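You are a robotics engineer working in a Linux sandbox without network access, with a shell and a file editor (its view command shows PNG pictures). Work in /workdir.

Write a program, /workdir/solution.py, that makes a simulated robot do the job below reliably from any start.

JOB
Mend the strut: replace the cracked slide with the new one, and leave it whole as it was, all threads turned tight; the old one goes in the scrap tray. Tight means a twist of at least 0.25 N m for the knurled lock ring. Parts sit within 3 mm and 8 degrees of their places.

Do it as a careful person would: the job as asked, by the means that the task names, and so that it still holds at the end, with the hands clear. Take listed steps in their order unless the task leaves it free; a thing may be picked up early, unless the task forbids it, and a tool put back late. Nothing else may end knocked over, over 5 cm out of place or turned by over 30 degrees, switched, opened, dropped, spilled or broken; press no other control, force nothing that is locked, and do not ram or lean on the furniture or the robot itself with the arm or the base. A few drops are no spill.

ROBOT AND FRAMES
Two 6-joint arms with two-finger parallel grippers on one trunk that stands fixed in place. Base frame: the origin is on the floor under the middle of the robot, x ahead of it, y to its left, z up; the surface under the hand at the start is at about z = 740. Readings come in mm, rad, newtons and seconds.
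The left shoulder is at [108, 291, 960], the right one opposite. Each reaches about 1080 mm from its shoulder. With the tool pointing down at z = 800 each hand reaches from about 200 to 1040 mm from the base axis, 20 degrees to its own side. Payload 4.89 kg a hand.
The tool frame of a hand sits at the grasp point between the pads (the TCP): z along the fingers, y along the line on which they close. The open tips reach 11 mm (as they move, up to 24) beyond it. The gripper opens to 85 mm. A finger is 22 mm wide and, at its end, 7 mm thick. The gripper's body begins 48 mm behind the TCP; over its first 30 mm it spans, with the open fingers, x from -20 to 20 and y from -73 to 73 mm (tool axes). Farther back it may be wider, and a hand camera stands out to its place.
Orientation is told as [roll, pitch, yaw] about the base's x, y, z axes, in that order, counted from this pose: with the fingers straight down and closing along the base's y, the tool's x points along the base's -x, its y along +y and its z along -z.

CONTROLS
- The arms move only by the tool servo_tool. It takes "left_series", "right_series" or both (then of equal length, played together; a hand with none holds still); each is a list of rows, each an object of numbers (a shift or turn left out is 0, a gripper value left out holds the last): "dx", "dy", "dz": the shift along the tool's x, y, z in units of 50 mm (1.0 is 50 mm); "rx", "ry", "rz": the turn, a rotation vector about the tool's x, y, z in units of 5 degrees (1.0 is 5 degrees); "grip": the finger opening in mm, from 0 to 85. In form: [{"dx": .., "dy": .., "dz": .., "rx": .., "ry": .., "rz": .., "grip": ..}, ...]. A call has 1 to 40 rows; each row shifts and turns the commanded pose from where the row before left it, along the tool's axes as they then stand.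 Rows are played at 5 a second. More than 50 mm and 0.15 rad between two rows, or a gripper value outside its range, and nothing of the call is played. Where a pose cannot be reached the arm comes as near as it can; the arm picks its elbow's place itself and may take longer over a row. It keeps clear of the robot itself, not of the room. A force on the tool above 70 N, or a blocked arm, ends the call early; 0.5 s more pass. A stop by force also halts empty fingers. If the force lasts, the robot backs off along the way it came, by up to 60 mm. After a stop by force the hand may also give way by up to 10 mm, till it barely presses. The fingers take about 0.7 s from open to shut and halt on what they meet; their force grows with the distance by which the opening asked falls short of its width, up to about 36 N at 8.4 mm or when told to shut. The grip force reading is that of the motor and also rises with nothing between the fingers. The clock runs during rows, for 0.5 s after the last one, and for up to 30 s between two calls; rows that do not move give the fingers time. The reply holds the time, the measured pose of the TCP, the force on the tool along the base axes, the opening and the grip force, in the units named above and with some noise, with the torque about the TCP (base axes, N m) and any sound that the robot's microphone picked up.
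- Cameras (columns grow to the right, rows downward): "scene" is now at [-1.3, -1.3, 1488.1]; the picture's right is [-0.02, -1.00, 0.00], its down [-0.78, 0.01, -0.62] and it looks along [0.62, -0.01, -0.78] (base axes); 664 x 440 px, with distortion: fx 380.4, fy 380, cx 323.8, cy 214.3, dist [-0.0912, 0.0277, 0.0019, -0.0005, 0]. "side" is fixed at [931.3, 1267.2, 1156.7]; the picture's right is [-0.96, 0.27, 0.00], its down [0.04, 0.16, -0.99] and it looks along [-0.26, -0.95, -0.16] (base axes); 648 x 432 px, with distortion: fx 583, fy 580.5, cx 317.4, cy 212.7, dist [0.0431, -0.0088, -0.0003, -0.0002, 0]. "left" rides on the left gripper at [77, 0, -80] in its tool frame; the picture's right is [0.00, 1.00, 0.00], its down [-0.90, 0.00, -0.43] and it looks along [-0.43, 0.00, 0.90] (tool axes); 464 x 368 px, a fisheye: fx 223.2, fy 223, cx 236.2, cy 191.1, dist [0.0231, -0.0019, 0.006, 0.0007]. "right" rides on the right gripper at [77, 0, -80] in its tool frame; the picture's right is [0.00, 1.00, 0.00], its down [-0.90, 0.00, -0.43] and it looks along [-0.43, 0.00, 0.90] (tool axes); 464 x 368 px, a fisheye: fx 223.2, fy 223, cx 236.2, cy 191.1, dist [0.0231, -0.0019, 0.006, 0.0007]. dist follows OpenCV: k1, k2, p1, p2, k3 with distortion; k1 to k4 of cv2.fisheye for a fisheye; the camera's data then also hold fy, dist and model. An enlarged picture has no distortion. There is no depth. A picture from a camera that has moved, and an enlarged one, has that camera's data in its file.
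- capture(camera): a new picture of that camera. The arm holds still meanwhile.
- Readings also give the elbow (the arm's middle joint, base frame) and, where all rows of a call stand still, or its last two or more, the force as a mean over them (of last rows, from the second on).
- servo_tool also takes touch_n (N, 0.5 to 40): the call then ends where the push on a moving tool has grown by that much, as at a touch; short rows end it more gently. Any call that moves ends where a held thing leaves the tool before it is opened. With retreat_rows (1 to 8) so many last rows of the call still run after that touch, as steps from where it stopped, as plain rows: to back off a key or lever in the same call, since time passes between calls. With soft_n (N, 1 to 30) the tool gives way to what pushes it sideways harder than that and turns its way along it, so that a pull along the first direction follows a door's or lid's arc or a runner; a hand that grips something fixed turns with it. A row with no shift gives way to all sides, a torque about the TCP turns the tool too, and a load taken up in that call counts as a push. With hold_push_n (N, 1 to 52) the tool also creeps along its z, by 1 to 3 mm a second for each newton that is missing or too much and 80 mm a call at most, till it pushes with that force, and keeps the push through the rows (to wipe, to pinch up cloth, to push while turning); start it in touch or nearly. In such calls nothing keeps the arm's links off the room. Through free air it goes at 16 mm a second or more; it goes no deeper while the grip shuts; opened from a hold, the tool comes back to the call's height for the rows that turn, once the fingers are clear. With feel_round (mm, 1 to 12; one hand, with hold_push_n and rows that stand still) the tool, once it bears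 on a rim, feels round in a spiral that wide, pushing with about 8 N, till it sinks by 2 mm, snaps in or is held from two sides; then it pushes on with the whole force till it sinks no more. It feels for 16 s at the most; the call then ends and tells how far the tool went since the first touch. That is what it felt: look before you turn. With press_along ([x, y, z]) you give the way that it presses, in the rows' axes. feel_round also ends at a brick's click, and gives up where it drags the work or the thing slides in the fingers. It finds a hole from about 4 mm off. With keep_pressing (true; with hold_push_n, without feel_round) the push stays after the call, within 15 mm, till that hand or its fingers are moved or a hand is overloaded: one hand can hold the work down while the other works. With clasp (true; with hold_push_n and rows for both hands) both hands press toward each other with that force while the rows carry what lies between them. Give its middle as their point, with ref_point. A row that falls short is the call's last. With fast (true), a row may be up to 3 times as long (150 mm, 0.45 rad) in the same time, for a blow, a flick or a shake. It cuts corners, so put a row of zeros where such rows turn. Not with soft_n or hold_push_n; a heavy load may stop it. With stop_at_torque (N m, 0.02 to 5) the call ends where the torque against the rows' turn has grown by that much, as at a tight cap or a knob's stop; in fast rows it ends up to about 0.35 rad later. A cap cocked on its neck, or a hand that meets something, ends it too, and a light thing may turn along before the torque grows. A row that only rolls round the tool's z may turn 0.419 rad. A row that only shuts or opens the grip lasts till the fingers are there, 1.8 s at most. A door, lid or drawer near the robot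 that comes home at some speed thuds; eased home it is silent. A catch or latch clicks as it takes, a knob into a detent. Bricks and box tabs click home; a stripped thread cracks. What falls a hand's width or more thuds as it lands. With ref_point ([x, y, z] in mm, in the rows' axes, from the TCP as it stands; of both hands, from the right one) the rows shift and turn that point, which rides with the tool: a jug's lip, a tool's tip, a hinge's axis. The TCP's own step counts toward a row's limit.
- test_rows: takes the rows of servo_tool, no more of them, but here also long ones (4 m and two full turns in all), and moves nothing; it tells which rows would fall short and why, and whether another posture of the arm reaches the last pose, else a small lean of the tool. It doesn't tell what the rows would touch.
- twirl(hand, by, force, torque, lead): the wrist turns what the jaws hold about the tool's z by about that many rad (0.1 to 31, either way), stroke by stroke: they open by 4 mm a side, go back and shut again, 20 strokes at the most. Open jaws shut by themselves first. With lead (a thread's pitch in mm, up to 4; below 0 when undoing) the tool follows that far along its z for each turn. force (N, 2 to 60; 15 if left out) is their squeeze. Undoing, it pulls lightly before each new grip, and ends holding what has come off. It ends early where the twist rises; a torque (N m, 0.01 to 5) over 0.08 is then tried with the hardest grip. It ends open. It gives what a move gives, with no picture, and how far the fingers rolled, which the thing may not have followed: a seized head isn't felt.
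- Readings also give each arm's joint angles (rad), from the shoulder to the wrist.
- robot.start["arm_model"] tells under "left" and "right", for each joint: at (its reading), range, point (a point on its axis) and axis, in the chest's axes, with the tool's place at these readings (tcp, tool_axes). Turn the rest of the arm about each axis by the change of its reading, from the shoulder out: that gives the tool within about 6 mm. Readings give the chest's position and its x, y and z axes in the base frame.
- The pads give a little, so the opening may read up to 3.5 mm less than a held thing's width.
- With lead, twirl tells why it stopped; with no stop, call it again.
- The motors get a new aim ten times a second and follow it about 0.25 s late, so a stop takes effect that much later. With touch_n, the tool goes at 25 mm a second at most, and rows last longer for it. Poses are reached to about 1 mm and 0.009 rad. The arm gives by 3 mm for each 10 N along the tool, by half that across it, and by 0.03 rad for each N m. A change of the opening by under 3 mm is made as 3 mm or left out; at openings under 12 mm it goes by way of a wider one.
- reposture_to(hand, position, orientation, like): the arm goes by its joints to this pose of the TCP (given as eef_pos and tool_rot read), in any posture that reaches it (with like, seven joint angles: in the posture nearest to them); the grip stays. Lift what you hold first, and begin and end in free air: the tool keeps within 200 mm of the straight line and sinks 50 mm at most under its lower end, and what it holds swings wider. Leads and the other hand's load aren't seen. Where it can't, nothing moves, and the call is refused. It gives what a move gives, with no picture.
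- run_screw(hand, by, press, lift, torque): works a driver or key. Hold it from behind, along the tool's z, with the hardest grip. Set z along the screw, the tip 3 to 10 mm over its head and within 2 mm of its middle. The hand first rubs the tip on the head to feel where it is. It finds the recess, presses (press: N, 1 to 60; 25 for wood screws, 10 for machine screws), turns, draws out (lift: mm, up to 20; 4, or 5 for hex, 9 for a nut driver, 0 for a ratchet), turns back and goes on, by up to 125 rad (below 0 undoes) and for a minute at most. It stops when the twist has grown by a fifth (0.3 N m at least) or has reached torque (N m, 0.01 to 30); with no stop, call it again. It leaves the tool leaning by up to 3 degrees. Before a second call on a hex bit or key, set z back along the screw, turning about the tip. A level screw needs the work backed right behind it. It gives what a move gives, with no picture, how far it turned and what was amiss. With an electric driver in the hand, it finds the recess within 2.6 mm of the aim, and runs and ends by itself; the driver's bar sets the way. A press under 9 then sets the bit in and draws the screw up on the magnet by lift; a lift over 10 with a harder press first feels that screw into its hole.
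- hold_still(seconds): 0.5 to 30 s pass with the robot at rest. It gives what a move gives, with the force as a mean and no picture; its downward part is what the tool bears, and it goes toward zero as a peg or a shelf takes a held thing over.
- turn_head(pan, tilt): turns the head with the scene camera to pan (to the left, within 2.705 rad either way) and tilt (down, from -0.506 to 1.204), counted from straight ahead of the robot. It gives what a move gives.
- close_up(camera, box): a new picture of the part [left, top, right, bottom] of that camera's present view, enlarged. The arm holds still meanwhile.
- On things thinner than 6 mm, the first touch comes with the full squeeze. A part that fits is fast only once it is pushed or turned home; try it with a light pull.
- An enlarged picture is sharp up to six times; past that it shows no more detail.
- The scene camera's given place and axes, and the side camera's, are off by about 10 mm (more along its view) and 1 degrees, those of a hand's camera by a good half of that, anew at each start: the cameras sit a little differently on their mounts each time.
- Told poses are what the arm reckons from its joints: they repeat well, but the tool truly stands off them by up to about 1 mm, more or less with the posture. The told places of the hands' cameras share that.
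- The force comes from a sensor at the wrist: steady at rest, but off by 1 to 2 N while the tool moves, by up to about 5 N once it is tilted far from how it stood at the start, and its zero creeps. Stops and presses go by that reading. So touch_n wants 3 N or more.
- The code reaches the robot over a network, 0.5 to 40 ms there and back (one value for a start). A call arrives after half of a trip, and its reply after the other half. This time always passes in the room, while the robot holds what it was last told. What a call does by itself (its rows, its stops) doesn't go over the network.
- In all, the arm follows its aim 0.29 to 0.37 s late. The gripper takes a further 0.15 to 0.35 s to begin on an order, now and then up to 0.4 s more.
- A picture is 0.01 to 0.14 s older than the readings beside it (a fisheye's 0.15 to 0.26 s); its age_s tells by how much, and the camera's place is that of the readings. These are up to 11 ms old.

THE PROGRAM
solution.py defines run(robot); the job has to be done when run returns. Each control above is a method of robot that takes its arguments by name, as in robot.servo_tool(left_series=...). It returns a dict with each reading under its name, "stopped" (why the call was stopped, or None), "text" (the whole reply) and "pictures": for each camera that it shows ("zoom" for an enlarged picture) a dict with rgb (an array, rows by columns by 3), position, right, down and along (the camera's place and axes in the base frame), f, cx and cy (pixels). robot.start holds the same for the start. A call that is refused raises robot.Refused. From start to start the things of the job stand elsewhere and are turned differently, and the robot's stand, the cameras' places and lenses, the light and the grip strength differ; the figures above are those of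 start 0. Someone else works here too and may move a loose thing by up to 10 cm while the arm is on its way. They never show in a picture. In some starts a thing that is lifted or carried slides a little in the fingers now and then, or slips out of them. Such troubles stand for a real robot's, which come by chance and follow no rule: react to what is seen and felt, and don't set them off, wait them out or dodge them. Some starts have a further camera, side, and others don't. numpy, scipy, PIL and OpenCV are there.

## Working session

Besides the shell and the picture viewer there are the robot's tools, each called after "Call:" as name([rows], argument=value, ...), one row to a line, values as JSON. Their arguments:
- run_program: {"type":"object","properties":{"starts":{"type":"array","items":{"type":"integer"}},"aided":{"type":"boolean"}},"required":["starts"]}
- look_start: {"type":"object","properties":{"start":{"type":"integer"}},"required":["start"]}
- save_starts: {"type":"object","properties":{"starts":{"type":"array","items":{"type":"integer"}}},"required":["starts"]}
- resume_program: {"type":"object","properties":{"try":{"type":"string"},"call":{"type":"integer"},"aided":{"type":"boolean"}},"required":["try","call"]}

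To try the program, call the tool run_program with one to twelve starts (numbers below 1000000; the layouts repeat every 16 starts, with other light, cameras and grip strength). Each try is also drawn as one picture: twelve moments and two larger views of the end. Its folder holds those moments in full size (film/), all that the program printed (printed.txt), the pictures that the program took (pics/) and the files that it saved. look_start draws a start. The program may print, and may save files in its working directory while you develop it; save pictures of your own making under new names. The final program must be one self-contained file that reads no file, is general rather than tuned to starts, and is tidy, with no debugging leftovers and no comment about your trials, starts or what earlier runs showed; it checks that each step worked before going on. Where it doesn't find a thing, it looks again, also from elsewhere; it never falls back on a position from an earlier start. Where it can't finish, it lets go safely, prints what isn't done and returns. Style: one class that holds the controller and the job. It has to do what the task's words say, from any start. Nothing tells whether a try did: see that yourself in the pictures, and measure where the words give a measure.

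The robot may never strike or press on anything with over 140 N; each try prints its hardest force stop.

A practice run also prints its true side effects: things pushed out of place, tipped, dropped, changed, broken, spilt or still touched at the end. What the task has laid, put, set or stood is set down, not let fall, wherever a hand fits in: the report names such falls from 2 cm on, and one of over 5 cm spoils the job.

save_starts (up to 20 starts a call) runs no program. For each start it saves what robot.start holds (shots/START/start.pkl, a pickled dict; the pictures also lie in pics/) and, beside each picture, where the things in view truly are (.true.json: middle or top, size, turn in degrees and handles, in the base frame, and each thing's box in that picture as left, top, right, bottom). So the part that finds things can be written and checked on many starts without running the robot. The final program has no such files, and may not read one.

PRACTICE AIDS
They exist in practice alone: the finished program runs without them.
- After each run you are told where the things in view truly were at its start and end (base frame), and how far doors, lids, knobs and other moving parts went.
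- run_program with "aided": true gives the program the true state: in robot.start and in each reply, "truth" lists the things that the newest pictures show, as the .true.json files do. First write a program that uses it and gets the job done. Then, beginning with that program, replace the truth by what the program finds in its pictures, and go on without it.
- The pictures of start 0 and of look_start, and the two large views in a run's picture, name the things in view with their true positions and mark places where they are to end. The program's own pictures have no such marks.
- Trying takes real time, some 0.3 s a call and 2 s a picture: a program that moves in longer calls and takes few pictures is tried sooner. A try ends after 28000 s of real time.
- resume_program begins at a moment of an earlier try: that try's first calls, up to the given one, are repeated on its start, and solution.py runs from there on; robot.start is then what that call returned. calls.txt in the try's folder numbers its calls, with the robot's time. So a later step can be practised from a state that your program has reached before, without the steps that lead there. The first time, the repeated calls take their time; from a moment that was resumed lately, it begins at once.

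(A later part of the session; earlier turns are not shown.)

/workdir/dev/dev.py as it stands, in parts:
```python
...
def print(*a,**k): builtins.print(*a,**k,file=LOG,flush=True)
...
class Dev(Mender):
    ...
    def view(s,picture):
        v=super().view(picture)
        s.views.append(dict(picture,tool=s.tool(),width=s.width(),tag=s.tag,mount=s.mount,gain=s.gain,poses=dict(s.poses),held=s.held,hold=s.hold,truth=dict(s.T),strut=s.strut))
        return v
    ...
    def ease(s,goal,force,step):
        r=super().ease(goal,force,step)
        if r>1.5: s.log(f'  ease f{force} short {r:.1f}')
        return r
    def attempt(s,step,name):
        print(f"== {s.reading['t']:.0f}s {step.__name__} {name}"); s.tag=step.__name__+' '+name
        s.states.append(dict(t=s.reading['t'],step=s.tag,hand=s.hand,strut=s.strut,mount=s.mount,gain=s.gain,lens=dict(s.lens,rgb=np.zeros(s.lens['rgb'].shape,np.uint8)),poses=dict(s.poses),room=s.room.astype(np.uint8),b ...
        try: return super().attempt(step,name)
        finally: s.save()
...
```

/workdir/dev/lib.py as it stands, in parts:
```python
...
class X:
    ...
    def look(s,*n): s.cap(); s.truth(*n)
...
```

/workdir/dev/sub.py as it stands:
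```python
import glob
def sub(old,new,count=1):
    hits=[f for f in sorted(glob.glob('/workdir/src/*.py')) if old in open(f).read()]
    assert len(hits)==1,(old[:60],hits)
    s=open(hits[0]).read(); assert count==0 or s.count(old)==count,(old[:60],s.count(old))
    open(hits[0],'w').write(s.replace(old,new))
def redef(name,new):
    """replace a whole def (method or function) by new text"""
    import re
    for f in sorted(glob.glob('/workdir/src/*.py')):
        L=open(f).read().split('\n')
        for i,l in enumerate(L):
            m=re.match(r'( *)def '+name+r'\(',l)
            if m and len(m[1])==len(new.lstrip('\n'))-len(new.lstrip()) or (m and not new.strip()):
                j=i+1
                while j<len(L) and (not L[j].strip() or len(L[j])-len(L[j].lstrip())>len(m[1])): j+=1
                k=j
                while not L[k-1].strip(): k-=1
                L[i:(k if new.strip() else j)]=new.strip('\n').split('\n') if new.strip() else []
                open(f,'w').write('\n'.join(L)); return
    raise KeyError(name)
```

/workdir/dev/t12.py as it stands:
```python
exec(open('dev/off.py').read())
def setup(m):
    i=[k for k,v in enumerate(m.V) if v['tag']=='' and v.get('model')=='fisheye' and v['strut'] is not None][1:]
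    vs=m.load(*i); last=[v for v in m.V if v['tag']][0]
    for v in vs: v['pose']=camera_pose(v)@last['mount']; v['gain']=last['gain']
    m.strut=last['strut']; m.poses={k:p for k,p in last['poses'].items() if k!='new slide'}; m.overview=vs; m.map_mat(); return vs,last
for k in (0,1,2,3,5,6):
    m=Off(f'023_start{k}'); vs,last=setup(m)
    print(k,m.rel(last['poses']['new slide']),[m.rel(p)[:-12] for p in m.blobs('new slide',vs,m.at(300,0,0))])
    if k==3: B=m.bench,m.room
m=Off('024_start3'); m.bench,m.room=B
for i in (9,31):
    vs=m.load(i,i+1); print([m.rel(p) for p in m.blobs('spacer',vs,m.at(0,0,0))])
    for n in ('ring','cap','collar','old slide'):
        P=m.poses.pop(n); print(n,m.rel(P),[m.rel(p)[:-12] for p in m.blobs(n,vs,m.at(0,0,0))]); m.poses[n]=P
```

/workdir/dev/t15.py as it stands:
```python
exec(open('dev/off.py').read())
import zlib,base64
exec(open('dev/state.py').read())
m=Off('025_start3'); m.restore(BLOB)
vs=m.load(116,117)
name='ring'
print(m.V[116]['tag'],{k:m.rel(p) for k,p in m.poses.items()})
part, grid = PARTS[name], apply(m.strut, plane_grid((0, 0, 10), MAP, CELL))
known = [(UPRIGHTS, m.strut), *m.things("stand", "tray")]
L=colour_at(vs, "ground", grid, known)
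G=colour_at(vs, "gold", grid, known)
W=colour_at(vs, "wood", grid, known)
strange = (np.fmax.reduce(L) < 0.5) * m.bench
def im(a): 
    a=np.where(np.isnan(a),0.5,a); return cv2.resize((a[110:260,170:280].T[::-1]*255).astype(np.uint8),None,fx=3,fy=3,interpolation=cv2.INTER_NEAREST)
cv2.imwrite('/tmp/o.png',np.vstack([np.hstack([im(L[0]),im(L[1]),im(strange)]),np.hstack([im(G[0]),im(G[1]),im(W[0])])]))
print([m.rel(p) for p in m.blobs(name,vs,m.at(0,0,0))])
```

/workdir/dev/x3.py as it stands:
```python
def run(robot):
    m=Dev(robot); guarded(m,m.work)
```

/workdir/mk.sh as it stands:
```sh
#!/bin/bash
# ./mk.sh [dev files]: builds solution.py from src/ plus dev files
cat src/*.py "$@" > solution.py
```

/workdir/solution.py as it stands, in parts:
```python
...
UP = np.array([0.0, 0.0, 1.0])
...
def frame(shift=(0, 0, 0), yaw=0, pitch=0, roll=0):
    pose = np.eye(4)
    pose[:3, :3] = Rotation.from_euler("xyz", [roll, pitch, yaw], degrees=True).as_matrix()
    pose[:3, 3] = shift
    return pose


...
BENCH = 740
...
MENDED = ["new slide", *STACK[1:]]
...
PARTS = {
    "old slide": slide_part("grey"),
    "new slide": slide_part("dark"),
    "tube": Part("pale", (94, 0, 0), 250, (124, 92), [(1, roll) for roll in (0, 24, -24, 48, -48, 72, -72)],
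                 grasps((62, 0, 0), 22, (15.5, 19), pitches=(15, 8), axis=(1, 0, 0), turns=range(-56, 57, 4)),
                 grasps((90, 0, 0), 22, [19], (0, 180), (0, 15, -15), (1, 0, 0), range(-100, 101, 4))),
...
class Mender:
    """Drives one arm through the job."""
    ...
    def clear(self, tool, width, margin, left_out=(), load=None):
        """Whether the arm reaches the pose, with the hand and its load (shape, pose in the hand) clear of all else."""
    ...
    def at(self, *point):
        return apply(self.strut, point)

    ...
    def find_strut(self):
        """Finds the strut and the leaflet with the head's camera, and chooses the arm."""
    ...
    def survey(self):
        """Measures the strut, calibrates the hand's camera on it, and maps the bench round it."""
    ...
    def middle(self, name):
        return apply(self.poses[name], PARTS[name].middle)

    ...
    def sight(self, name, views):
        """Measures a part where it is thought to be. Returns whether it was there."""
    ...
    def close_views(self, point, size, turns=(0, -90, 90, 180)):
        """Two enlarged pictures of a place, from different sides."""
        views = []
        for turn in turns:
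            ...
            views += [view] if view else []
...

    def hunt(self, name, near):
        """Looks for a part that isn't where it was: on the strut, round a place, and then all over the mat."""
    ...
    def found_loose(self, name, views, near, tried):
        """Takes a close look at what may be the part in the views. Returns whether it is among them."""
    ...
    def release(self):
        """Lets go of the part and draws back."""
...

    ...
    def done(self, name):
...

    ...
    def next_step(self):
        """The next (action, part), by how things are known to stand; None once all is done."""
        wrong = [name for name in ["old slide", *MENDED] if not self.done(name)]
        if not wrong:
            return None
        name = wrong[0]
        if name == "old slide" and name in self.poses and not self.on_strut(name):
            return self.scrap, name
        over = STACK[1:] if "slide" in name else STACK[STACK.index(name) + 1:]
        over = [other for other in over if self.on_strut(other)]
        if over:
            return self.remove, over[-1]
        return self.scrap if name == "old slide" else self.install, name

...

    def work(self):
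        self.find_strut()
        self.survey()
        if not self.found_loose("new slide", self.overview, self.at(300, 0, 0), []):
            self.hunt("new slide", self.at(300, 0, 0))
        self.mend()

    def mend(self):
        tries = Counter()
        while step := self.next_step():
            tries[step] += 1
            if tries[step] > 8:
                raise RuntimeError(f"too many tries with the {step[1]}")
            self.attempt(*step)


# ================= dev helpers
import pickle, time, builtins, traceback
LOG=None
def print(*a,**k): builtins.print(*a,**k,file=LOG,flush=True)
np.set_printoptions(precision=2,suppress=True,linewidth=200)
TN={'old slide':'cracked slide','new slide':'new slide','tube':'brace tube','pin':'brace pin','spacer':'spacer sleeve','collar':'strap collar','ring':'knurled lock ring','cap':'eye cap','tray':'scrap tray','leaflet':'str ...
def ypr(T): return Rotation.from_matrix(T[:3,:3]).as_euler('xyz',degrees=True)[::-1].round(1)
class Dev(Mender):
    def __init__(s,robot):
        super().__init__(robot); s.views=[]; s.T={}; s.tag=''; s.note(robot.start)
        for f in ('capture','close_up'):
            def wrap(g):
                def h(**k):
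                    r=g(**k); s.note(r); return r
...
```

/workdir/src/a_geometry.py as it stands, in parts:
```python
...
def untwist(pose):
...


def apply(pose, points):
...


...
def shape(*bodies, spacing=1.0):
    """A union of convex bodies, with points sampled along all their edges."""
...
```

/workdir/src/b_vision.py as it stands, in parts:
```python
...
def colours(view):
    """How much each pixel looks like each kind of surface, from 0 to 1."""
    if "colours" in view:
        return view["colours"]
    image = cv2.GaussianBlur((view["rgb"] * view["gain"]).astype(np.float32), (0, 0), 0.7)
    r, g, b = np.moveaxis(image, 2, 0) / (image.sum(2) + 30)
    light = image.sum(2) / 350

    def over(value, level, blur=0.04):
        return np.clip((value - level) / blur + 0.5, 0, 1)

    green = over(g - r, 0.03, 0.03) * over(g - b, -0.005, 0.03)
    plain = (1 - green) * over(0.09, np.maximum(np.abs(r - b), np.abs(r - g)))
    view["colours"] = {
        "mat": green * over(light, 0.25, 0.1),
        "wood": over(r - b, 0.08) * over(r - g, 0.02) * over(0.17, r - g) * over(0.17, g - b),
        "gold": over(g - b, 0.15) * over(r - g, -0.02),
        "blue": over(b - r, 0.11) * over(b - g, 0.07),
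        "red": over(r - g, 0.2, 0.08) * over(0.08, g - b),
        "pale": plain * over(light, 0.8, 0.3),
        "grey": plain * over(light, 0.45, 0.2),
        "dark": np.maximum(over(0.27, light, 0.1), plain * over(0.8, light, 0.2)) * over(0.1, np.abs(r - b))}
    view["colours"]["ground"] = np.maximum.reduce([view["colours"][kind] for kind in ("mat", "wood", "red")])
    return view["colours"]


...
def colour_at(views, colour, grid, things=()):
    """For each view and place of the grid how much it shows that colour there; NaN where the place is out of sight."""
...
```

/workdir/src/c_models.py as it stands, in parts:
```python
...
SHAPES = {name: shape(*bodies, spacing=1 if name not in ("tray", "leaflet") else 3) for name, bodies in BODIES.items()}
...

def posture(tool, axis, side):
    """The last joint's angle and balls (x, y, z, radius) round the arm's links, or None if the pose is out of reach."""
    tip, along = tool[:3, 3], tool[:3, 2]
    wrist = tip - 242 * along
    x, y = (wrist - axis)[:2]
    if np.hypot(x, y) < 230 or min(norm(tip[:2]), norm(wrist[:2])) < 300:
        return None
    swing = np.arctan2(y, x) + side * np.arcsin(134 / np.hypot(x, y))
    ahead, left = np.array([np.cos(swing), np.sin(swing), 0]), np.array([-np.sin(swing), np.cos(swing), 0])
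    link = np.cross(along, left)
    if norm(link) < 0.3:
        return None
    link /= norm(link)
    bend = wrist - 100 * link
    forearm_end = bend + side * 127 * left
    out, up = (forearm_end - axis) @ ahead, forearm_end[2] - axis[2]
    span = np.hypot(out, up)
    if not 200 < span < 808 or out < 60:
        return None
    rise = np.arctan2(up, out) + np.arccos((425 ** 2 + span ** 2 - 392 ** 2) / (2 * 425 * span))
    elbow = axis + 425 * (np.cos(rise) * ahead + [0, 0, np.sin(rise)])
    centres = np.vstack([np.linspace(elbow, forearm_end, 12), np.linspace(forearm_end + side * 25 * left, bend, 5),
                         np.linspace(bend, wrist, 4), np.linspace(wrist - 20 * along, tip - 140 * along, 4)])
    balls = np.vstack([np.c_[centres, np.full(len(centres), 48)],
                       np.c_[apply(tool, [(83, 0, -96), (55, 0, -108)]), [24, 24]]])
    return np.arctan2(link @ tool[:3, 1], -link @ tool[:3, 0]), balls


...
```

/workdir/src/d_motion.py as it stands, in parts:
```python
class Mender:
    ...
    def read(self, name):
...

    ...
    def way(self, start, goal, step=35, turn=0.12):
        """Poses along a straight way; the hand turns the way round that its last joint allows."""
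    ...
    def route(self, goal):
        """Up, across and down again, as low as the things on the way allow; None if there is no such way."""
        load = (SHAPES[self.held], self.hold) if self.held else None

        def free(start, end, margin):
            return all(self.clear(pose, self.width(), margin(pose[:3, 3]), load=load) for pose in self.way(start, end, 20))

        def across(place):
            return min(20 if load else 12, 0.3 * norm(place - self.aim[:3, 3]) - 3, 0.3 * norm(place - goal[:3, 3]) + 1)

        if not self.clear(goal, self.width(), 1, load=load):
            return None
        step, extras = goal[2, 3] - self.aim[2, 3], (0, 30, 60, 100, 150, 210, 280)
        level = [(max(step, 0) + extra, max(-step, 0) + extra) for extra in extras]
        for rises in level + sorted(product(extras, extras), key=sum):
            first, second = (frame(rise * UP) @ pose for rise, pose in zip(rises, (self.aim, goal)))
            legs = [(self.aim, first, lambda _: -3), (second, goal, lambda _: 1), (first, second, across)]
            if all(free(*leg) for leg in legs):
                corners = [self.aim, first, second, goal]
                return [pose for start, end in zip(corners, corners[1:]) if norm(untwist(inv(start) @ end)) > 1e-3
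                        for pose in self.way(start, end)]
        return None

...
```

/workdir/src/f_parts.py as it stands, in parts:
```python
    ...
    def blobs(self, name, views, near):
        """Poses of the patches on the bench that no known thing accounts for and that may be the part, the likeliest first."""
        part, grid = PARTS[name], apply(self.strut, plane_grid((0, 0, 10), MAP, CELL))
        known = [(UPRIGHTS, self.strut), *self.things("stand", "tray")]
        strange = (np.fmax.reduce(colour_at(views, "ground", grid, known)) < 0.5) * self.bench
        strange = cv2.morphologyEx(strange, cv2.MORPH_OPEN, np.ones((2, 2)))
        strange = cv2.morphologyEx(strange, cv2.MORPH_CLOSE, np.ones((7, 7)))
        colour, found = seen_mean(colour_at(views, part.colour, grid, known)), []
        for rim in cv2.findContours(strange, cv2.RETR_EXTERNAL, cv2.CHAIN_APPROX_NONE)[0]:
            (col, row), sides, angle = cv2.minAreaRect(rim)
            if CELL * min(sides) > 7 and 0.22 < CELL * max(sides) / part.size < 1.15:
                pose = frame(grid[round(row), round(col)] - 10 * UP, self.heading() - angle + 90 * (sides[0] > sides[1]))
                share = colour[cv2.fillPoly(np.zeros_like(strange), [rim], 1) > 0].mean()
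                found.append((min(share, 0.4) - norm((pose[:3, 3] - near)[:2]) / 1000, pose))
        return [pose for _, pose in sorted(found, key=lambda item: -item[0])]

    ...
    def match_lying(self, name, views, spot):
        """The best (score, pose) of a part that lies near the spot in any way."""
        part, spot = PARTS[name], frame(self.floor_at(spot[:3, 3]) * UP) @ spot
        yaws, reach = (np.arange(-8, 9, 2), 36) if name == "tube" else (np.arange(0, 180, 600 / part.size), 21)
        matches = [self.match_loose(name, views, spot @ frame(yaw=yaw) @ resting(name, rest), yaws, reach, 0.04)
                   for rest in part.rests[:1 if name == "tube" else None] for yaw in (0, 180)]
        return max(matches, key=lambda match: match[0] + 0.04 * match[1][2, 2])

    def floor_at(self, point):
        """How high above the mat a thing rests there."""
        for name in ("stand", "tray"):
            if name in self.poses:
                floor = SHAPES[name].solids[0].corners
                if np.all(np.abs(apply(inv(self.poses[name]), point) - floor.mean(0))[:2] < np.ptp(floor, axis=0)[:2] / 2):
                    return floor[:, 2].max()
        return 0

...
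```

View /tmp/o.png

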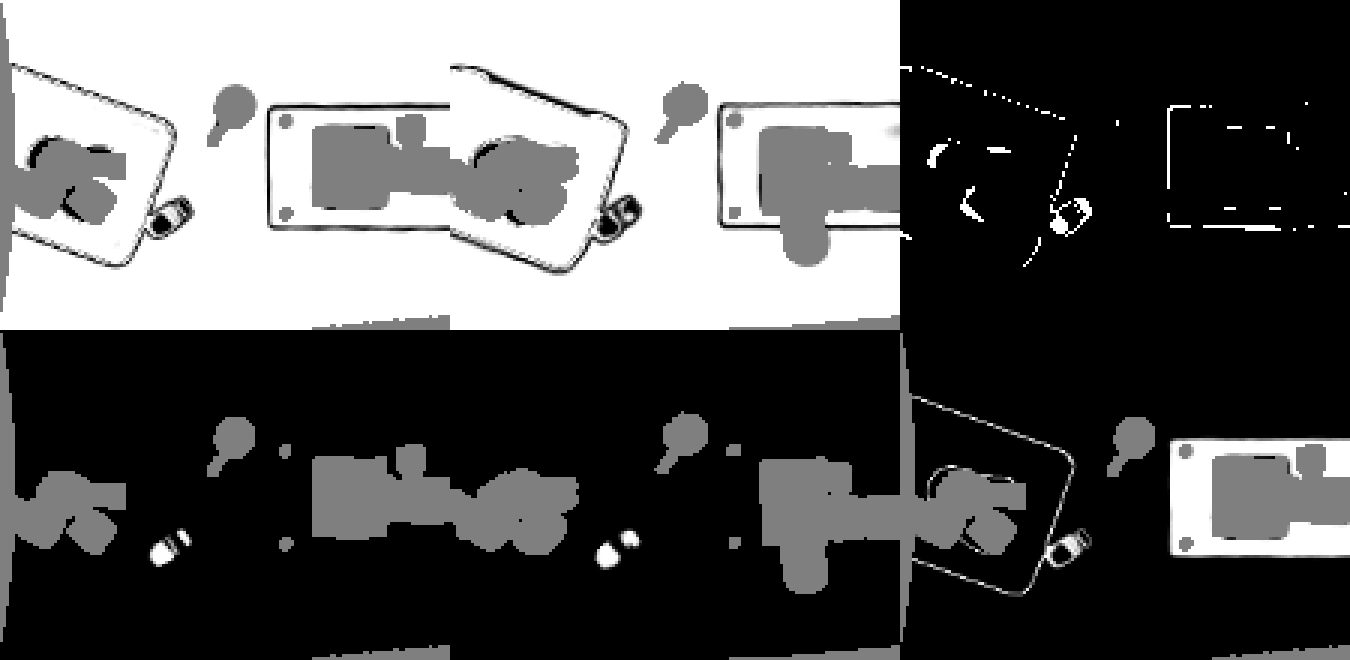

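```bash
cd /workdir && cat > /tmp/p.py <<'E'
exec(open('dev/sub.py').read())
sub('''    view["colours"]["ground"] = np.maximum.reduce([view["colours"][kind] for kind in ("mat", "wood", "red")])
''','''    view["colours"]["ground"] = np.maximum(view["colours"]["mat"], view["colours"]["red"])
''')
sub('''        strange = (np.fmax.reduce(colour_at(views, "ground", grid, known)) < 0.5) * self.bench
        strange = cv2.morphologyEx(strange, cv2.MORPH_OPEN, np.ones((2, 2)))
''','''        board = within(SHAPES["stand"], self.strut, grid, 6)
        ground = np.maximum(colour_at(views, "ground", grid, known), board * colour_at(views, "wood", grid, known))
        strange = cv2.morphologyEx((np.fmax.reduce(ground) < 0.5) * self.bench, cv2.MORPH_OPEN, np.ones((3, 3)))
''')
redef('floor_at','''
    def floor_at(self, point):
        """How high above the mat a thing rests there."""
        return max(SHAPES[name].solids[0].corners[:, 2].max() * within(SHAPES[name], self.poses[name], point)
                   for name in ("stand", "tray") if name in self.poses)
''')
sub('''def posture(tool, axis, side):''','''def within(body, pose, points, margin=0):
    """Which points lie over the base plate of a posed shape."""
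    plate = body.solids[0].corners
    return np.all(np.abs(apply(inv(pose), points) - plate.mean(0))[..., :2] < np.ptp(plate, axis=0)[:2] / 2 + margin, axis=-1)


def posture(tool, axis, side):''')
sub('''            legs = [(self.aim, first, lambda _: -3), (second, goal, lambda _: 1), (first, second, across)]
            if all(free(*leg) for leg in legs):
                corners = [self.aim, first, second, goal]
                return [pose for start, end in zip(corners, corners[1:]) if norm(untwist(inv(start) @ end)) > 1e-3
                        for pose in self.way(start, end)]
''','''            legs = [(self.aim, first, lambda _: -3), (first, second, across), (second, goal, lambda _: 1)]
            legs = [leg for leg in legs if norm(untwist(inv(leg[0]) @ leg[1])) > 1e-3]
            if all(free(*leg) for leg in legs):
                return [pose for start, end, _ in legs for pose in self.way(start, end)]
''')
E
python3 /tmp/p.py && sed -i 's/^cv2.imwrite.*//' dev/t15.py && python3 dev/t15.py && python3 dev/t12.py; cat runs/025_start3/log.txt | grep -v "^    loose" | head -120
```

```text
hunt ring {'stand': '[0. 0. 0.] [ 0.  0. -0.]', 'leaflet': '[  85.  -138.    -0.5] [ 4.4  0.  -0. ]', 'old slide': '[-227.5    2.4    4.9] [-0.4  0.1  0.4]', 'tube': '[30.9  0.  68.1] [ 0.  -0.7  0.3]', 'pin': '[30.4 -0.3 68.4] [ 0.2 -0.6 -1.3]', 'tray': '[-215.2    1.7    0. ] [162.7  -0.    0. ]', 'new slide': '[ 0.7 -0.  53.3] [0.  0.2 0. ]', 'spacer': '[-199.1  -18.5   17.8] [-39.2   0.7  90.1]', 'collar': '[-89.4  50.4  -0.9] [55.9  1.1 -0.1]', 'cap': '[-236.7  -27.7   18.1] [-119.   -71.4   90.6]'}
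['[-147.5  -42.5    0. ] [26.6  0.  -0. ]', '[-257.5   10.     0. ] [63.4  0.  -0. ]']
0 [204.4 -83.7   1. ] [-172.2   -0.2    0.4] ['[190. -85.   0.] [', '[ 450. -265.    0.] [-90.  ', '[-415. -225.    0.] [-90.  ']
1 [345.8   1.4  -0.6] [154.8  -0.3   0. ] ['[340.   5.   0.] [-14']
2 [143.5 127.3  -0.7] [84.3  0.2  0.2] ['[145. 140.   0.] [-90.  ', '[ 365. -340.    0.] [-0.']
3 [431.6 -64.3  -1.2] [-171.4    0.1   -0.2] ['[422.5 -70.    0. ] [ 3.', '[ 447.5 -265.     0. ] [-90']
5 [384.6  -6.    0.9] [-1.3  0.5  0.1] ['[397.5 -10.    0. ] [-11.3 ']
6 [273.3 171.4   0.4] [-3.1  0.2 -0.1] ['[290. 175.   0.] [-0.']
['[-85.   47.5   0. ] [-71.6  -0.   -0. ]']
ring [ 40.  152.    0.1] [ 0.  0. -0.] ['[ 40.  152.5   0. ] [', '[-85.   47.5   0. ] [-71.6 ']
cap [-62. 160.   0.] [ 0.  0. -0.] ['[-60.  162.5   0. ] [-90', '[-85.   47.5   0. ] [-71.6 ']
collar [120.  152.    0.1] [ 0.  0. -0.] ['[-85.   47.5   0. ] [-71.6 ', '[112.5 155.    0. ] [26.']
old slide [-227.5    2.4    4.9] [-0.4  0.1  0.4] ['[-85.   47.5   0. ] [-71.6 ', '[-217.5   -0.     0. ] [']
['[-80.   5.   0.] [-0.  0. -0.]']
ring [ 40.  152.    0.1] [ 0.  0. -0.] ['[ 40. 155.   0.] [-90', '[-80.   5.   0.] [']
cap [-62. 160.   0.] [ 0.  0. -0.] ['[-60.  162.5   0. ] [-90', '[-80.   5.   0.] [']
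collar [120.  152.    0.1] [ 0.  0. -0.] ['[-80.   5.   0.] [', '[115. 155.   0.] [']
old slide [-227.5    2.4    4.9] [-0.4  0.1  0.4] ['[-80.   5.   0.] [', '[-220.     2.5    0. ] [']
    inhand ring kept 0.57 [ 0.3 -0.3 -0.1 -0.  -0.1  0. ] slid 0.56 [ 0.8 -0.3 -0.7 -0.  -0.   0. ] d -0.00
503.6   play None: p [-85.    0.2 203.8] [0.1 0.3 0.1] F [-0.2  0.3 -0. ] Mz 0.01 w 55.7 heard: thud
DROP 507 ring bearing 180 off 85 -> [-79.  -1.   7.] 0
  found [-80.1  -0.3  -0.1] [78.7 -1.2 -0.1] err [-1.1  0.2  0.6] 14 tilt 0
    inhand spacer kept 0.78 [ 0.1 -0.2  0.2 -0.   0.  -0. ] slid 0.78 [-0.1 -0.3  0.5 -0.  -0.  -0. ] d 0.00
547.0   play None: p [-76.6  36.1 214.5] [-0.1 -0.1 -0. ] F [-0.5 -0.2 -0.5] Mz 0.01 w 48.6 heard: thud
DROP 550 spacer bearing 155 off 85 -> [-13. 140.  13.] 90
  found [ -4.2 146.9  13.6] [-55.4   0.1  89.9] err [0.  0.2 0.5] 180 tilt 90
    inhand collar kept 0.76 [ 0.  -0.3  0.1  0.  -0.  -0.1] slid 0.75 [-0.2 -0.4  0.4  0.  -0.3 -0.1] d -0.00
593.8   play None: p [-85.3   0.3 205.8] [ 0.3  0.1 -0.2] F [ 0.2 -0.2 -0.3] Mz -0.01 w 50.9 heard: thud
DROP 597 collar bearing 180 off 85 -> [-51. -18.  20.] 9
  found [-49.1  -7.8  13. ] [74.5 -3.   5.4] err [-0.1 -0.6 -0.8] 0 tilt 9
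    inhand cap kept 0.79 [ 0.5 -0.3  0.3  0.  -0.2  0. ] slid 0.80 [ 0.5 -0.3  0.3  0.  -0.5  0. ] d 0.01
641.2   play None: p [-54.1  65.3 206.5] [-0.2 -0.2  0.2] F [-0.2 -0.1 -0.6] Mz 0.02 w 49.9 heard: thud
DROP 645 cap bearing 130 off 85 -> [-53.  65.  26.] 0
  found [-54.5  65.1   0.2] [-179.7   -0.2   -0.1] err [-1.2 -0.4  0.9] -180 tilt 0
    inhand ring kept 0.67 [-0.1 -0.5 -0.2  0.  -0.   0. ] slid 0.68 [ 0.3 -0.6 -0.7  0.   0.4  0. ] d 0.01
692.0   play None: p [-50.4  -0.3 204.8] [-90.1   0.2   0.1] F [-0.5 -0.  -0.4] Mz 0.0 w 57.6 heard: thud
DROP 698 ring bearing 180 off 50 -> [-101.   58.    7.] 0
  found [-101.6   57.9    0.1] [-135.     0.9   -0. ] err [-0.5 -0.5  0.8] 64 tilt 0
    inhand spacer kept 0.17 [ 0.1  0.1  0.1 -0.  -0.3  0. ] slid 0.62 [-16.   -0.2  -6.4  -0.  -23.    0. ] d 0.45
738.2   ease f3 short 10.8: p [-96.6 142.7  33.2] [-79.8 -36.7  -0.4] F [-0.6 -0.8  1.9] Mz 0.11 w 29.1 
    inhand spacer kept 0.63 [ 0.9 -0.3  0.6 -0.   0.4  0.1] slid 0.57 [ -5.7  -0.4 -22.5  -0.    0.5   0.2] d -0.06
746.7   ease f3 short 10.6: p [-96.2 142.1  33. ] [-79.1 -37.1  -0.8] F [-1.3 -1.1  1.8] Mz 0.18 w 29.1 
  ! spacer the spacer has moved
756.2   RECOVER held None: p [-92.  120.6  94.8] [-0.2 -0.3  0.1] F [-0.6 -0.1 -0.1] Mz 0.0 w 43.2 
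    inhand spacer kept 0.78 [ 0.3 -0.4  0.4  0.   0.   0. ] slid 0.79 [-0.1 -0.4  0.8  0.  -0.1  0. ] d 0.01
782.7   play None: p [-35.    0.2 214.5] [ 0.1  0.  -0. ] F [-0.2 -0.3 -0.2] Mz 0.01 w 49.3 heard: thud, thud
DROP 786 spacer bearing 180 off 35 -> [-205.  -27.   17.] 90
    post spacer 0.18 [ 0.1  0.1 99.4] [ 0. -0. -0.] err [205.2  26.9  93.1] -141 tilt 90
  found [-199.1  -18.5   17.8] [-39.2   0.7  90.1] err [-1.  -0.3  0.4] 180 tilt 90
    inhand collar kept 0.51 [ 0.2 -0.2 -0.   0.1 -0.1 -0.2] slid 0.56 [-0.4 -0.2  1.   0.3 -2.5 -0.4] d 0.05
838.8   ease f3 short 6.0: p [110.3 156.9  29.5] [-90.4 -12.    0.4] F [-0.5 -0.4  0.5] Mz 0.02 w 52.5 
    inhand collar kept 0.73 [ 0.3 -0.4 -0.   0.  -0.1  0. ] slid 0.72 [ 0.5 -0.4 -0.3  0.  -0.2  0. ] d -0.00
868.7   play None: p [-20.4  -0.2 205.3] [-0.3  0.1  0.1] F [-0.4 -0.7 -0.4] Mz 0.02 w 50.9 heard: thud
DROP 872 collar bearing 180 off 20 -> [-72.  16.  14.] 161
  found [-80.3   9.2   1.9] [-142.1    3.6    4.2] err [-0.7 -0.7 -4.8] -3 tilt 161
  ! cap the cap has moved
914.3   RECOVER held None: p [-45.5  72.5 164.8] [-89.8   0.   -0. ] F [-0.3 -0.5 -0.2] Mz -0.01 w 44.8 
    inhand cap kept 0.72 [ 0.9 -0.4  0.1 -0.1 -0.1  0.1] slid 0.74 [ 1.1 -0.4 -0.  -0.1 -0.1  0.2] d 0.02
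961.2   play None: p [-49.6  -0.2 205.5] [-0.1 -0.3  0.1] F [-0.4 -0.8 -0.4] Mz 0.01 w 49.9 heard: thud, thud
DROP 965 cap bearing 180 off 50 -> [-135.  115.   13.] 100
  found [-118.2  135.3   16.9] [-32.3  47.2 101.9] err [-0.6 -0.2 -0.1] -2 tilt 100
    inhand ring kept 0.59 [ 0.8 -0.5  0.2 -0.  -0.1 -0. ] slid 0.60 [ 1.3 -0.6 -0.2 -0.  -0.6 -0. ] d 0.02
1014.6   play None: p [-34.8   0.5 203.7] [ 0.2 -0.1 -0. ] F [-0.4 -0.7 -0.4] Mz 0.0 w 57.6 heard: thud
DROP 1018 ring bearing 180 off 35 -> [-118.  -39.    7.] 180
  found [-118.8  -39.1   -0.5] [-90.    0.3   0.2] err [-0.7 -0.5  0.2] 68 tilt 180
  ! spacer the spacer lies where the fingers can't take it
1033.2   RECOVER held None: p [-118.6  -60.9  150.9] [-90.    0.1   0. ] F [-0.3 -0.5 -1.2] Mz 0.0 w 57.6 
  ! spacer the spacer lies where the fingers can't take it
GIVEUP spacer
  ! collar the collar has moved
1047.9   RECOVER held None: p [-82.5   9.2  87. ] [ 8.  -5.2 -1.9] F [-0.8 -1.2  0. ] Mz 0.04 w 44.5 
    inhand collar kept 0.40 [ 1.3 -0.   0.5  0.  -0.   0. ] slid 0.47 [ 1.2 -0.   1.1  0.1 -3.4  0.1] d 0.08
1083.6   play None: p [-50.6  -0.4 205.2] [-0.1  0.   0.4] F [-0.8 -0.4 -0.6] Mz 0.02 w 51.5 heard: thud
DROP 1087 collar bearing 180 off 50 -> [-94.  42.   6.] 0
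  found [-89.4  50.4  -0.9] [55.9  1.1 -0.1] err [-0.9 -0.3 -0. ] -0 tilt 0
    inhand cap kept 0.78 [ 1.3 -0.6  0.6 -0.1  0.1  0.1] slid 0.79 [ 1.2 -0.7  0.7 -0.1  0.2  0.1] d 0.01
1130.5   ease f3 short 4.0: p [-73.6 169.5  36.3] [-39.7 -37.8  -0.3] F [-1.1 -1.2  1.1] Mz 0.19 w 30.4 
  ! cap the cap has moved
1139.0   RECOVER held None: p [-61.7 160.2  86.2] [-0.1  0.   0.2] F [-0.7 -1.1 -0.4] Mz 0.0 w 44.5 
    inhand cap kept 0.75 [ 0.2 -0.4  0.3 -0.  -0.2  0. ] slid 0.76 [-0.1 -0.4  0.5 -0.  -0.3  0. ] d 0.01
1165.9   play None: p [-34.3   0.8 206.1] [ 0.1 -0.3 -0. ] F [-1.  -0.6 -0.7] Mz 0.02 w 49.9 heard: thud, thud
DROP 1169 cap bearing 180 off 35 -> [-260.  -15.   18.] 90
  found [-236.7  -27.7   18.1] [-119.   -71.4   90.6] err [-0.3 -0.1 -0.4] -0 tilt 90
    inhand ring kept 0.62 [-0.   0.4 -0.3 -0.  -0.2 -0. ] slid 0.65 [ 0.4  0.5 -0.9 -0.  -0.4 -0. ] d 0.02
1218.2   play None: p [-19.6   0.3 204.1] [60.   0.   0.2] F [-1.1 -0.4 -0.5] Mz 0.0 w 57.9 heard: thud
DROP 1223 ring bearing 180 off 20 -> [-142.  -42.   17.] 90
  ! hunt the ring can't be found
  ! cap the cap lies where the fingers can't take it
1285.0   RECOVER held None: p [334.8  47.6 309.1] [-89.7   0.9  11.9] F [-1.2 -0.7 -0.1] Mz 0.02 w 57.9 
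  ! cap the cap lies where the fingers can't take it
GIVEUP cap
  ! collar there is no free way
1293.5   RECOVER held None: p [334.8  47.6 309.2] [-90.2   0.9  11.9] F [-1.3 -0.8 -0.3] Mz 0.04 w 45.1 
  ! collar there is no free way
1298.2   RECOVER held None: p [334.8  47.6 309.2] [-90.2   0.9  11.9] F [-1.5 -0.9 -0.1] Mz 0.04 w 45.1 
  ! collar there is no free way
1302.8   RECOVER held None: p [334.8  47.6 309.2] [-90.2   0.9  11.9] F [-1.3 -0.7 -0.2] Mz 0.04 w 45.1 
  ! collar there is no free way
1307.4   RECOVER held None: p [334.8  47.6 309.2] [-90.2   0.9  11.9] F [-1.6 -0.7 -0.2] Mz 0.04 w 45.1 
GIVEUP collar
cpu 88.768293149 t 1310.8
```

```bash
cd /workdir && cat > /tmp/p.py <<'E'
exec(open('dev/sub.py').read())
redef('review','''
    def review(self, names):
        """Measures once more the parts that later steps may have shifted."""
        for name in names:
            if not self.sight(name, self.close_views(self.middle(name), PARTS[name].size + 20)):
                self.hunt(name, self.middle(name))
''')
redef('work','''
    def work(self):
        self.find_strut()
        self.survey()
        if not self.found_loose("new slide", self.overview, self.at(300, 0, 0), []):
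            self.hunt("new slide", self.at(300, 0, 0))
        self.mend()
''')
redef('mend','''
    def mend(self):
        """Works step by step until all is done, and still is so at a last look."""
        tries = Counter()
        while step := self.next_step():
            tries[step] += 1
            if tries[step] > 8:
                raise RuntimeError(f"too many tries with the {step[1]}")
            self.attempt(*step)
            if not self.next_step():
                self.review(("collar", "pin", "old slide"))

    def let_go(self):
        """Puts down what the hand still holds, right where it is, and lifts the hand clear."""
        if self.held:
            self.force_zero = self.read("ft_force")
            self.ease(frame(UP * (BENCH - self.aim[2, 3])) @ self.aim, 4, 5)
        self.release()

    def left_undone(self):
        return [name for name in ["old slide", *MENDED] if self.strut is None or not self.done(name)]
''')
sub('''        wrong = [name for name in ["old slide", *MENDED] if not self.done(name)]
''','''        wrong = self.left_undone()
''')
E
python3 /tmp/p.py && cat > src/h_run.py <<'E'


def run(robot):
    mender = Mender(robot)
    try:
        mender.work()
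        print("The strut is mended, and the old slide is in the scrap tray.")
    except (RuntimeError, robot.Refused) as trouble:
        print(f"Stopped: {trouble}. Not in place: {', '.join(mender.left_undone())}.")
        mender.let_go()
E
./mk.sh dev/dev.py dev/x3.py && python3 -c "import ast;ast.parse(open('solution.py').read())"
```

```text
(no output)
```

Call:
run_program(starts=[1,2,5,6], aided=true)

```text
start 1: the program ran to its end; ended at 4 s after 2 calls; force stops 0; side effects: none; picture: runs/026_start1/film.png
truly, at the start (base frame, mm): new slide middle [1014.0, -188.0, 755.0], turned -25.0 degrees; brace tube middle [804.0, -195.0, 808.0], turned -180.0 degrees; brace pin middle [710.0, -184.0, 808.0], turned -180.0 degrees; spacer sleeve middle [680.0, -195.0, 833.0], turned -180.0 degrees; strap collar middle [670.0, -195.0, 851.0], turned -180.0 degrees; knurled lock ring middle [680.0, -195.0, 866.0], turned -180.0 degrees; eye cap middle [680.0, -195.0, 907.0], turned -180.0 degrees; cracked slide middle [694.0, -195.0, 807.0], turned -180.0 degrees; scrap tray top [386.0, -190.0, 744.0], turned -164.0 degrees; set screw box middle [390.0, -470.0, 762.0], turned 177.0 degrees; strut leaflet middle [713.0, -395.0, 873.0], turned 171.0 degrees; scrap tray middle [386.0, -190.0, 755.0], turned -164.0 degrees
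truly, at the end (base frame, mm): new slide middle [1014.0, -188.0, 755.0], turned -25.0 degrees; brace tube middle [804.0, -195.0, 808.0], turned -180.0 degrees; brace pin middle [710.0, -184.0, 808.0], turned -180.0 degrees; spacer sleeve middle [680.0, -195.0, 833.0], turned -180.0 degrees; strap collar middle [670.0, -195.0, 851.0], turned -180.0 degrees; knurled lock ring middle [680.0, -195.0, 866.0], turned -180.0 degrees; eye cap middle [680.0, -195.0, 907.0], turned -180.0 degrees; cracked slide middle [694.0, -195.0, 807.0], turned -180.0 degrees; scrap tray top [386.0, -190.0, 744.0], turned -164.0 degrees; set screw box middle [390.0, -470.0, 762.0], turned 177.0 degrees; strut leaflet middle [713.0, -395.0, 873.0], turned 171.0 degrees; scrap tray middle [386.0, -190.0, 755.0], turned -164.0 degrees
FAILED RuntimeError("the arm can't get over the strut")

start 2: the program ran to its end; ended at 4 s after 2 calls; force stops 0; side effects: none; picture: runs/026_start2/film.png
truly, at the start (base frame, mm): new slide middle [875.0, -104.0, 755.0], turned -95.0 degrees; brace tube middle [854.0, -245.0, 808.0], turned -180.0 degrees; brace pin middle [760.0, -234.0, 808.0], turned -180.0 degrees; spacer sleeve middle [730.0, -245.0, 833.0], turned -180.0 degrees; strap collar middle [720.0, -245.0, 851.0], turned -180.0 degrees; knurled lock ring middle [730.0, -245.0, 866.0], turned -180.0 degrees; eye cap middle [730.0, -245.0, 907.0], turned -180.0 degrees; cracked slide middle [744.0, -245.0, 807.0], turned -180.0 degrees; scrap tray top [428.0, -293.0, 744.0], turned -144.0 degrees; strut leaflet middle [758.0, -428.0, 873.0], turned -179.0 degrees; set screw box middle [440.0, -520.0, 762.0], turned 177.0 degrees
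truly, at the end (base frame, mm): new slide middle [875.0, -104.0, 755.0], turned -95.0 degrees; brace tube middle [854.0, -245.0, 808.0], turned -180.0 degrees; brace pin middle [760.0, -234.0, 808.0], turned -180.0 degrees; spacer sleeve middle [730.0, -245.0, 833.0], turned -180.0 degrees; strap collar middle [720.0, -245.0, 851.0], turned -180.0 degrees; knurled lock ring middle [730.0, -245.0, 866.0], turned -180.0 degrees; eye cap middle [730.0, -245.0, 907.0], turned -180.0 degrees; cracked slide middle [744.0, -245.0, 807.0], turned -180.0 degrees; scrap tray top [428.0, -293.0, 744.0], turned -144.0 degrees; strut leaflet middle [758.0, -428.0, 873.0], turned -179.0 degrees; set screw box middle [440.0, -520.0, 762.0], turned 177.0 degrees
FAILED RuntimeError("the arm can't get over the strut")

start 5: the program ran to its end; ended at 822 s after 443 calls; force stops 0; side effects: none; picture: runs/026_start5/film.png
truly, at the start (base frame, mm): new slide middle [1047.0, 408.0, 755.0], turned -136.0 degrees; brace tube middle [848.0, 218.0, 808.0], turned -135.0 degrees; brace pin middle [774.0, 159.0, 808.0], turned -135.0 degrees; spacer sleeve middle [760.0, 131.0, 833.0], turned -135.0 degrees; strap collar middle [753.0, 124.0, 851.0], turned -135.0 degrees; knurled lock ring middle [760.0, 131.0, 866.0], turned -135.0 degrees; eye cap middle [760.0, 131.0, 907.0], turned -135.0 degrees; cracked slide middle [770.0, 140.0, 807.0], turned -135.0 degrees; scrap tray top [622.0, -11.0, 744.0], turned -112.0 degrees; scrap tray middle [622.0, -11.0, 755.0], turned -112.0 degrees
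truly, at the end (base frame, mm): new slide middle [771.0, 140.0, 807.0], turned -137.0 degrees; brace tube middle [849.0, 218.0, 808.0], turned -135.0 degrees; brace pin middle [774.0, 159.0, 808.0], turned -134.0 degrees; spacer sleeve middle [761.0, 131.0, 833.0], turned -135.0 degrees; strap collar middle [753.0, 124.0, 851.0], turned -136.0 degrees; knurled lock ring middle [760.0, 131.0, 866.0], turned -34.0 degrees; eye cap middle [760.0, 131.0, 907.0], turned -135.0 degrees; cracked slide middle [622.0, -12.0, 759.0], turned -135.0 degrees; scrap tray top [622.0, -11.0, 744.0], turned -112.0 degrees; scrap tray middle [622.0, -11.0, 755.0], turned -112.0 degrees; set screw box middle [750.0, -269.0, 762.0], turned -138.0 degrees; strut leaflet middle [1002.0, 69.0, 873.0], turned -131.0 degrees

start 6: the program ran to its end; ended at 753 s after 436 calls; force stops 0; side effects: leg brace is still touched; picture: runs/026_start6/film.png
truly, at the start (base frame, mm): new slide middle [773.0, 666.0, 755.0], turned -138.0 degrees; brace tube middle [777.0, 431.0, 808.0], turned -135.0 degrees; brace pin middle [703.0, 372.0, 808.0], turned -135.0 degrees; spacer sleeve middle [689.0, 343.0, 833.0], turned -135.0 degrees; strap collar middle [682.0, 336.0, 851.0], turned -135.0 degrees; knurled lock ring middle [689.0, 343.0, 866.0], turned -135.0 degrees; eye cap middle [689.0, 343.0, 907.0], turned -135.0 degrees; cracked slide middle [699.0, 353.0, 807.0], turned -135.0 degrees; scrap tray top [607.0, 189.0, 744.0], turned -145.0 degrees; set screw box middle [679.0, -57.0, 762.0], turned -138.0 degrees; scrap tray middle [607.0, 189.0, 755.0], turned -145.0 degrees
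truly, at the end (base frame, mm): new slide middle [697.0, 353.0, 807.0], turned -125.0 degrees; brace tube middle [778.0, 432.0, 846.0], turned -134.0 degrees; brace pin middle [598.0, 393.0, 747.0], turned -135.0 degrees; spacer sleeve middle [554.0, 350.0, 751.0], turned -135.0 degrees; strap collar middle [660.0, 529.0, 747.0], turned -135.0 degrees; knurled lock ring middle [611.0, 480.0, 748.0], turned -27.0 degrees; eye cap middle [533.0, 413.0, 767.0], turned -135.0 degrees; cracked slide middle [606.0, 188.0, 759.0], turned -135.0 degrees; scrap tray top [607.0, 189.0, 744.0], turned -145.0 degrees; strut leaflet middle [945.0, 298.0, 873.0], turned -139.0 degrees; scrap tray middle [607.0, 189.0, 755.0], turned -145.0 degrees
FAILED RuntimeError('no way to go on with the tube')
```

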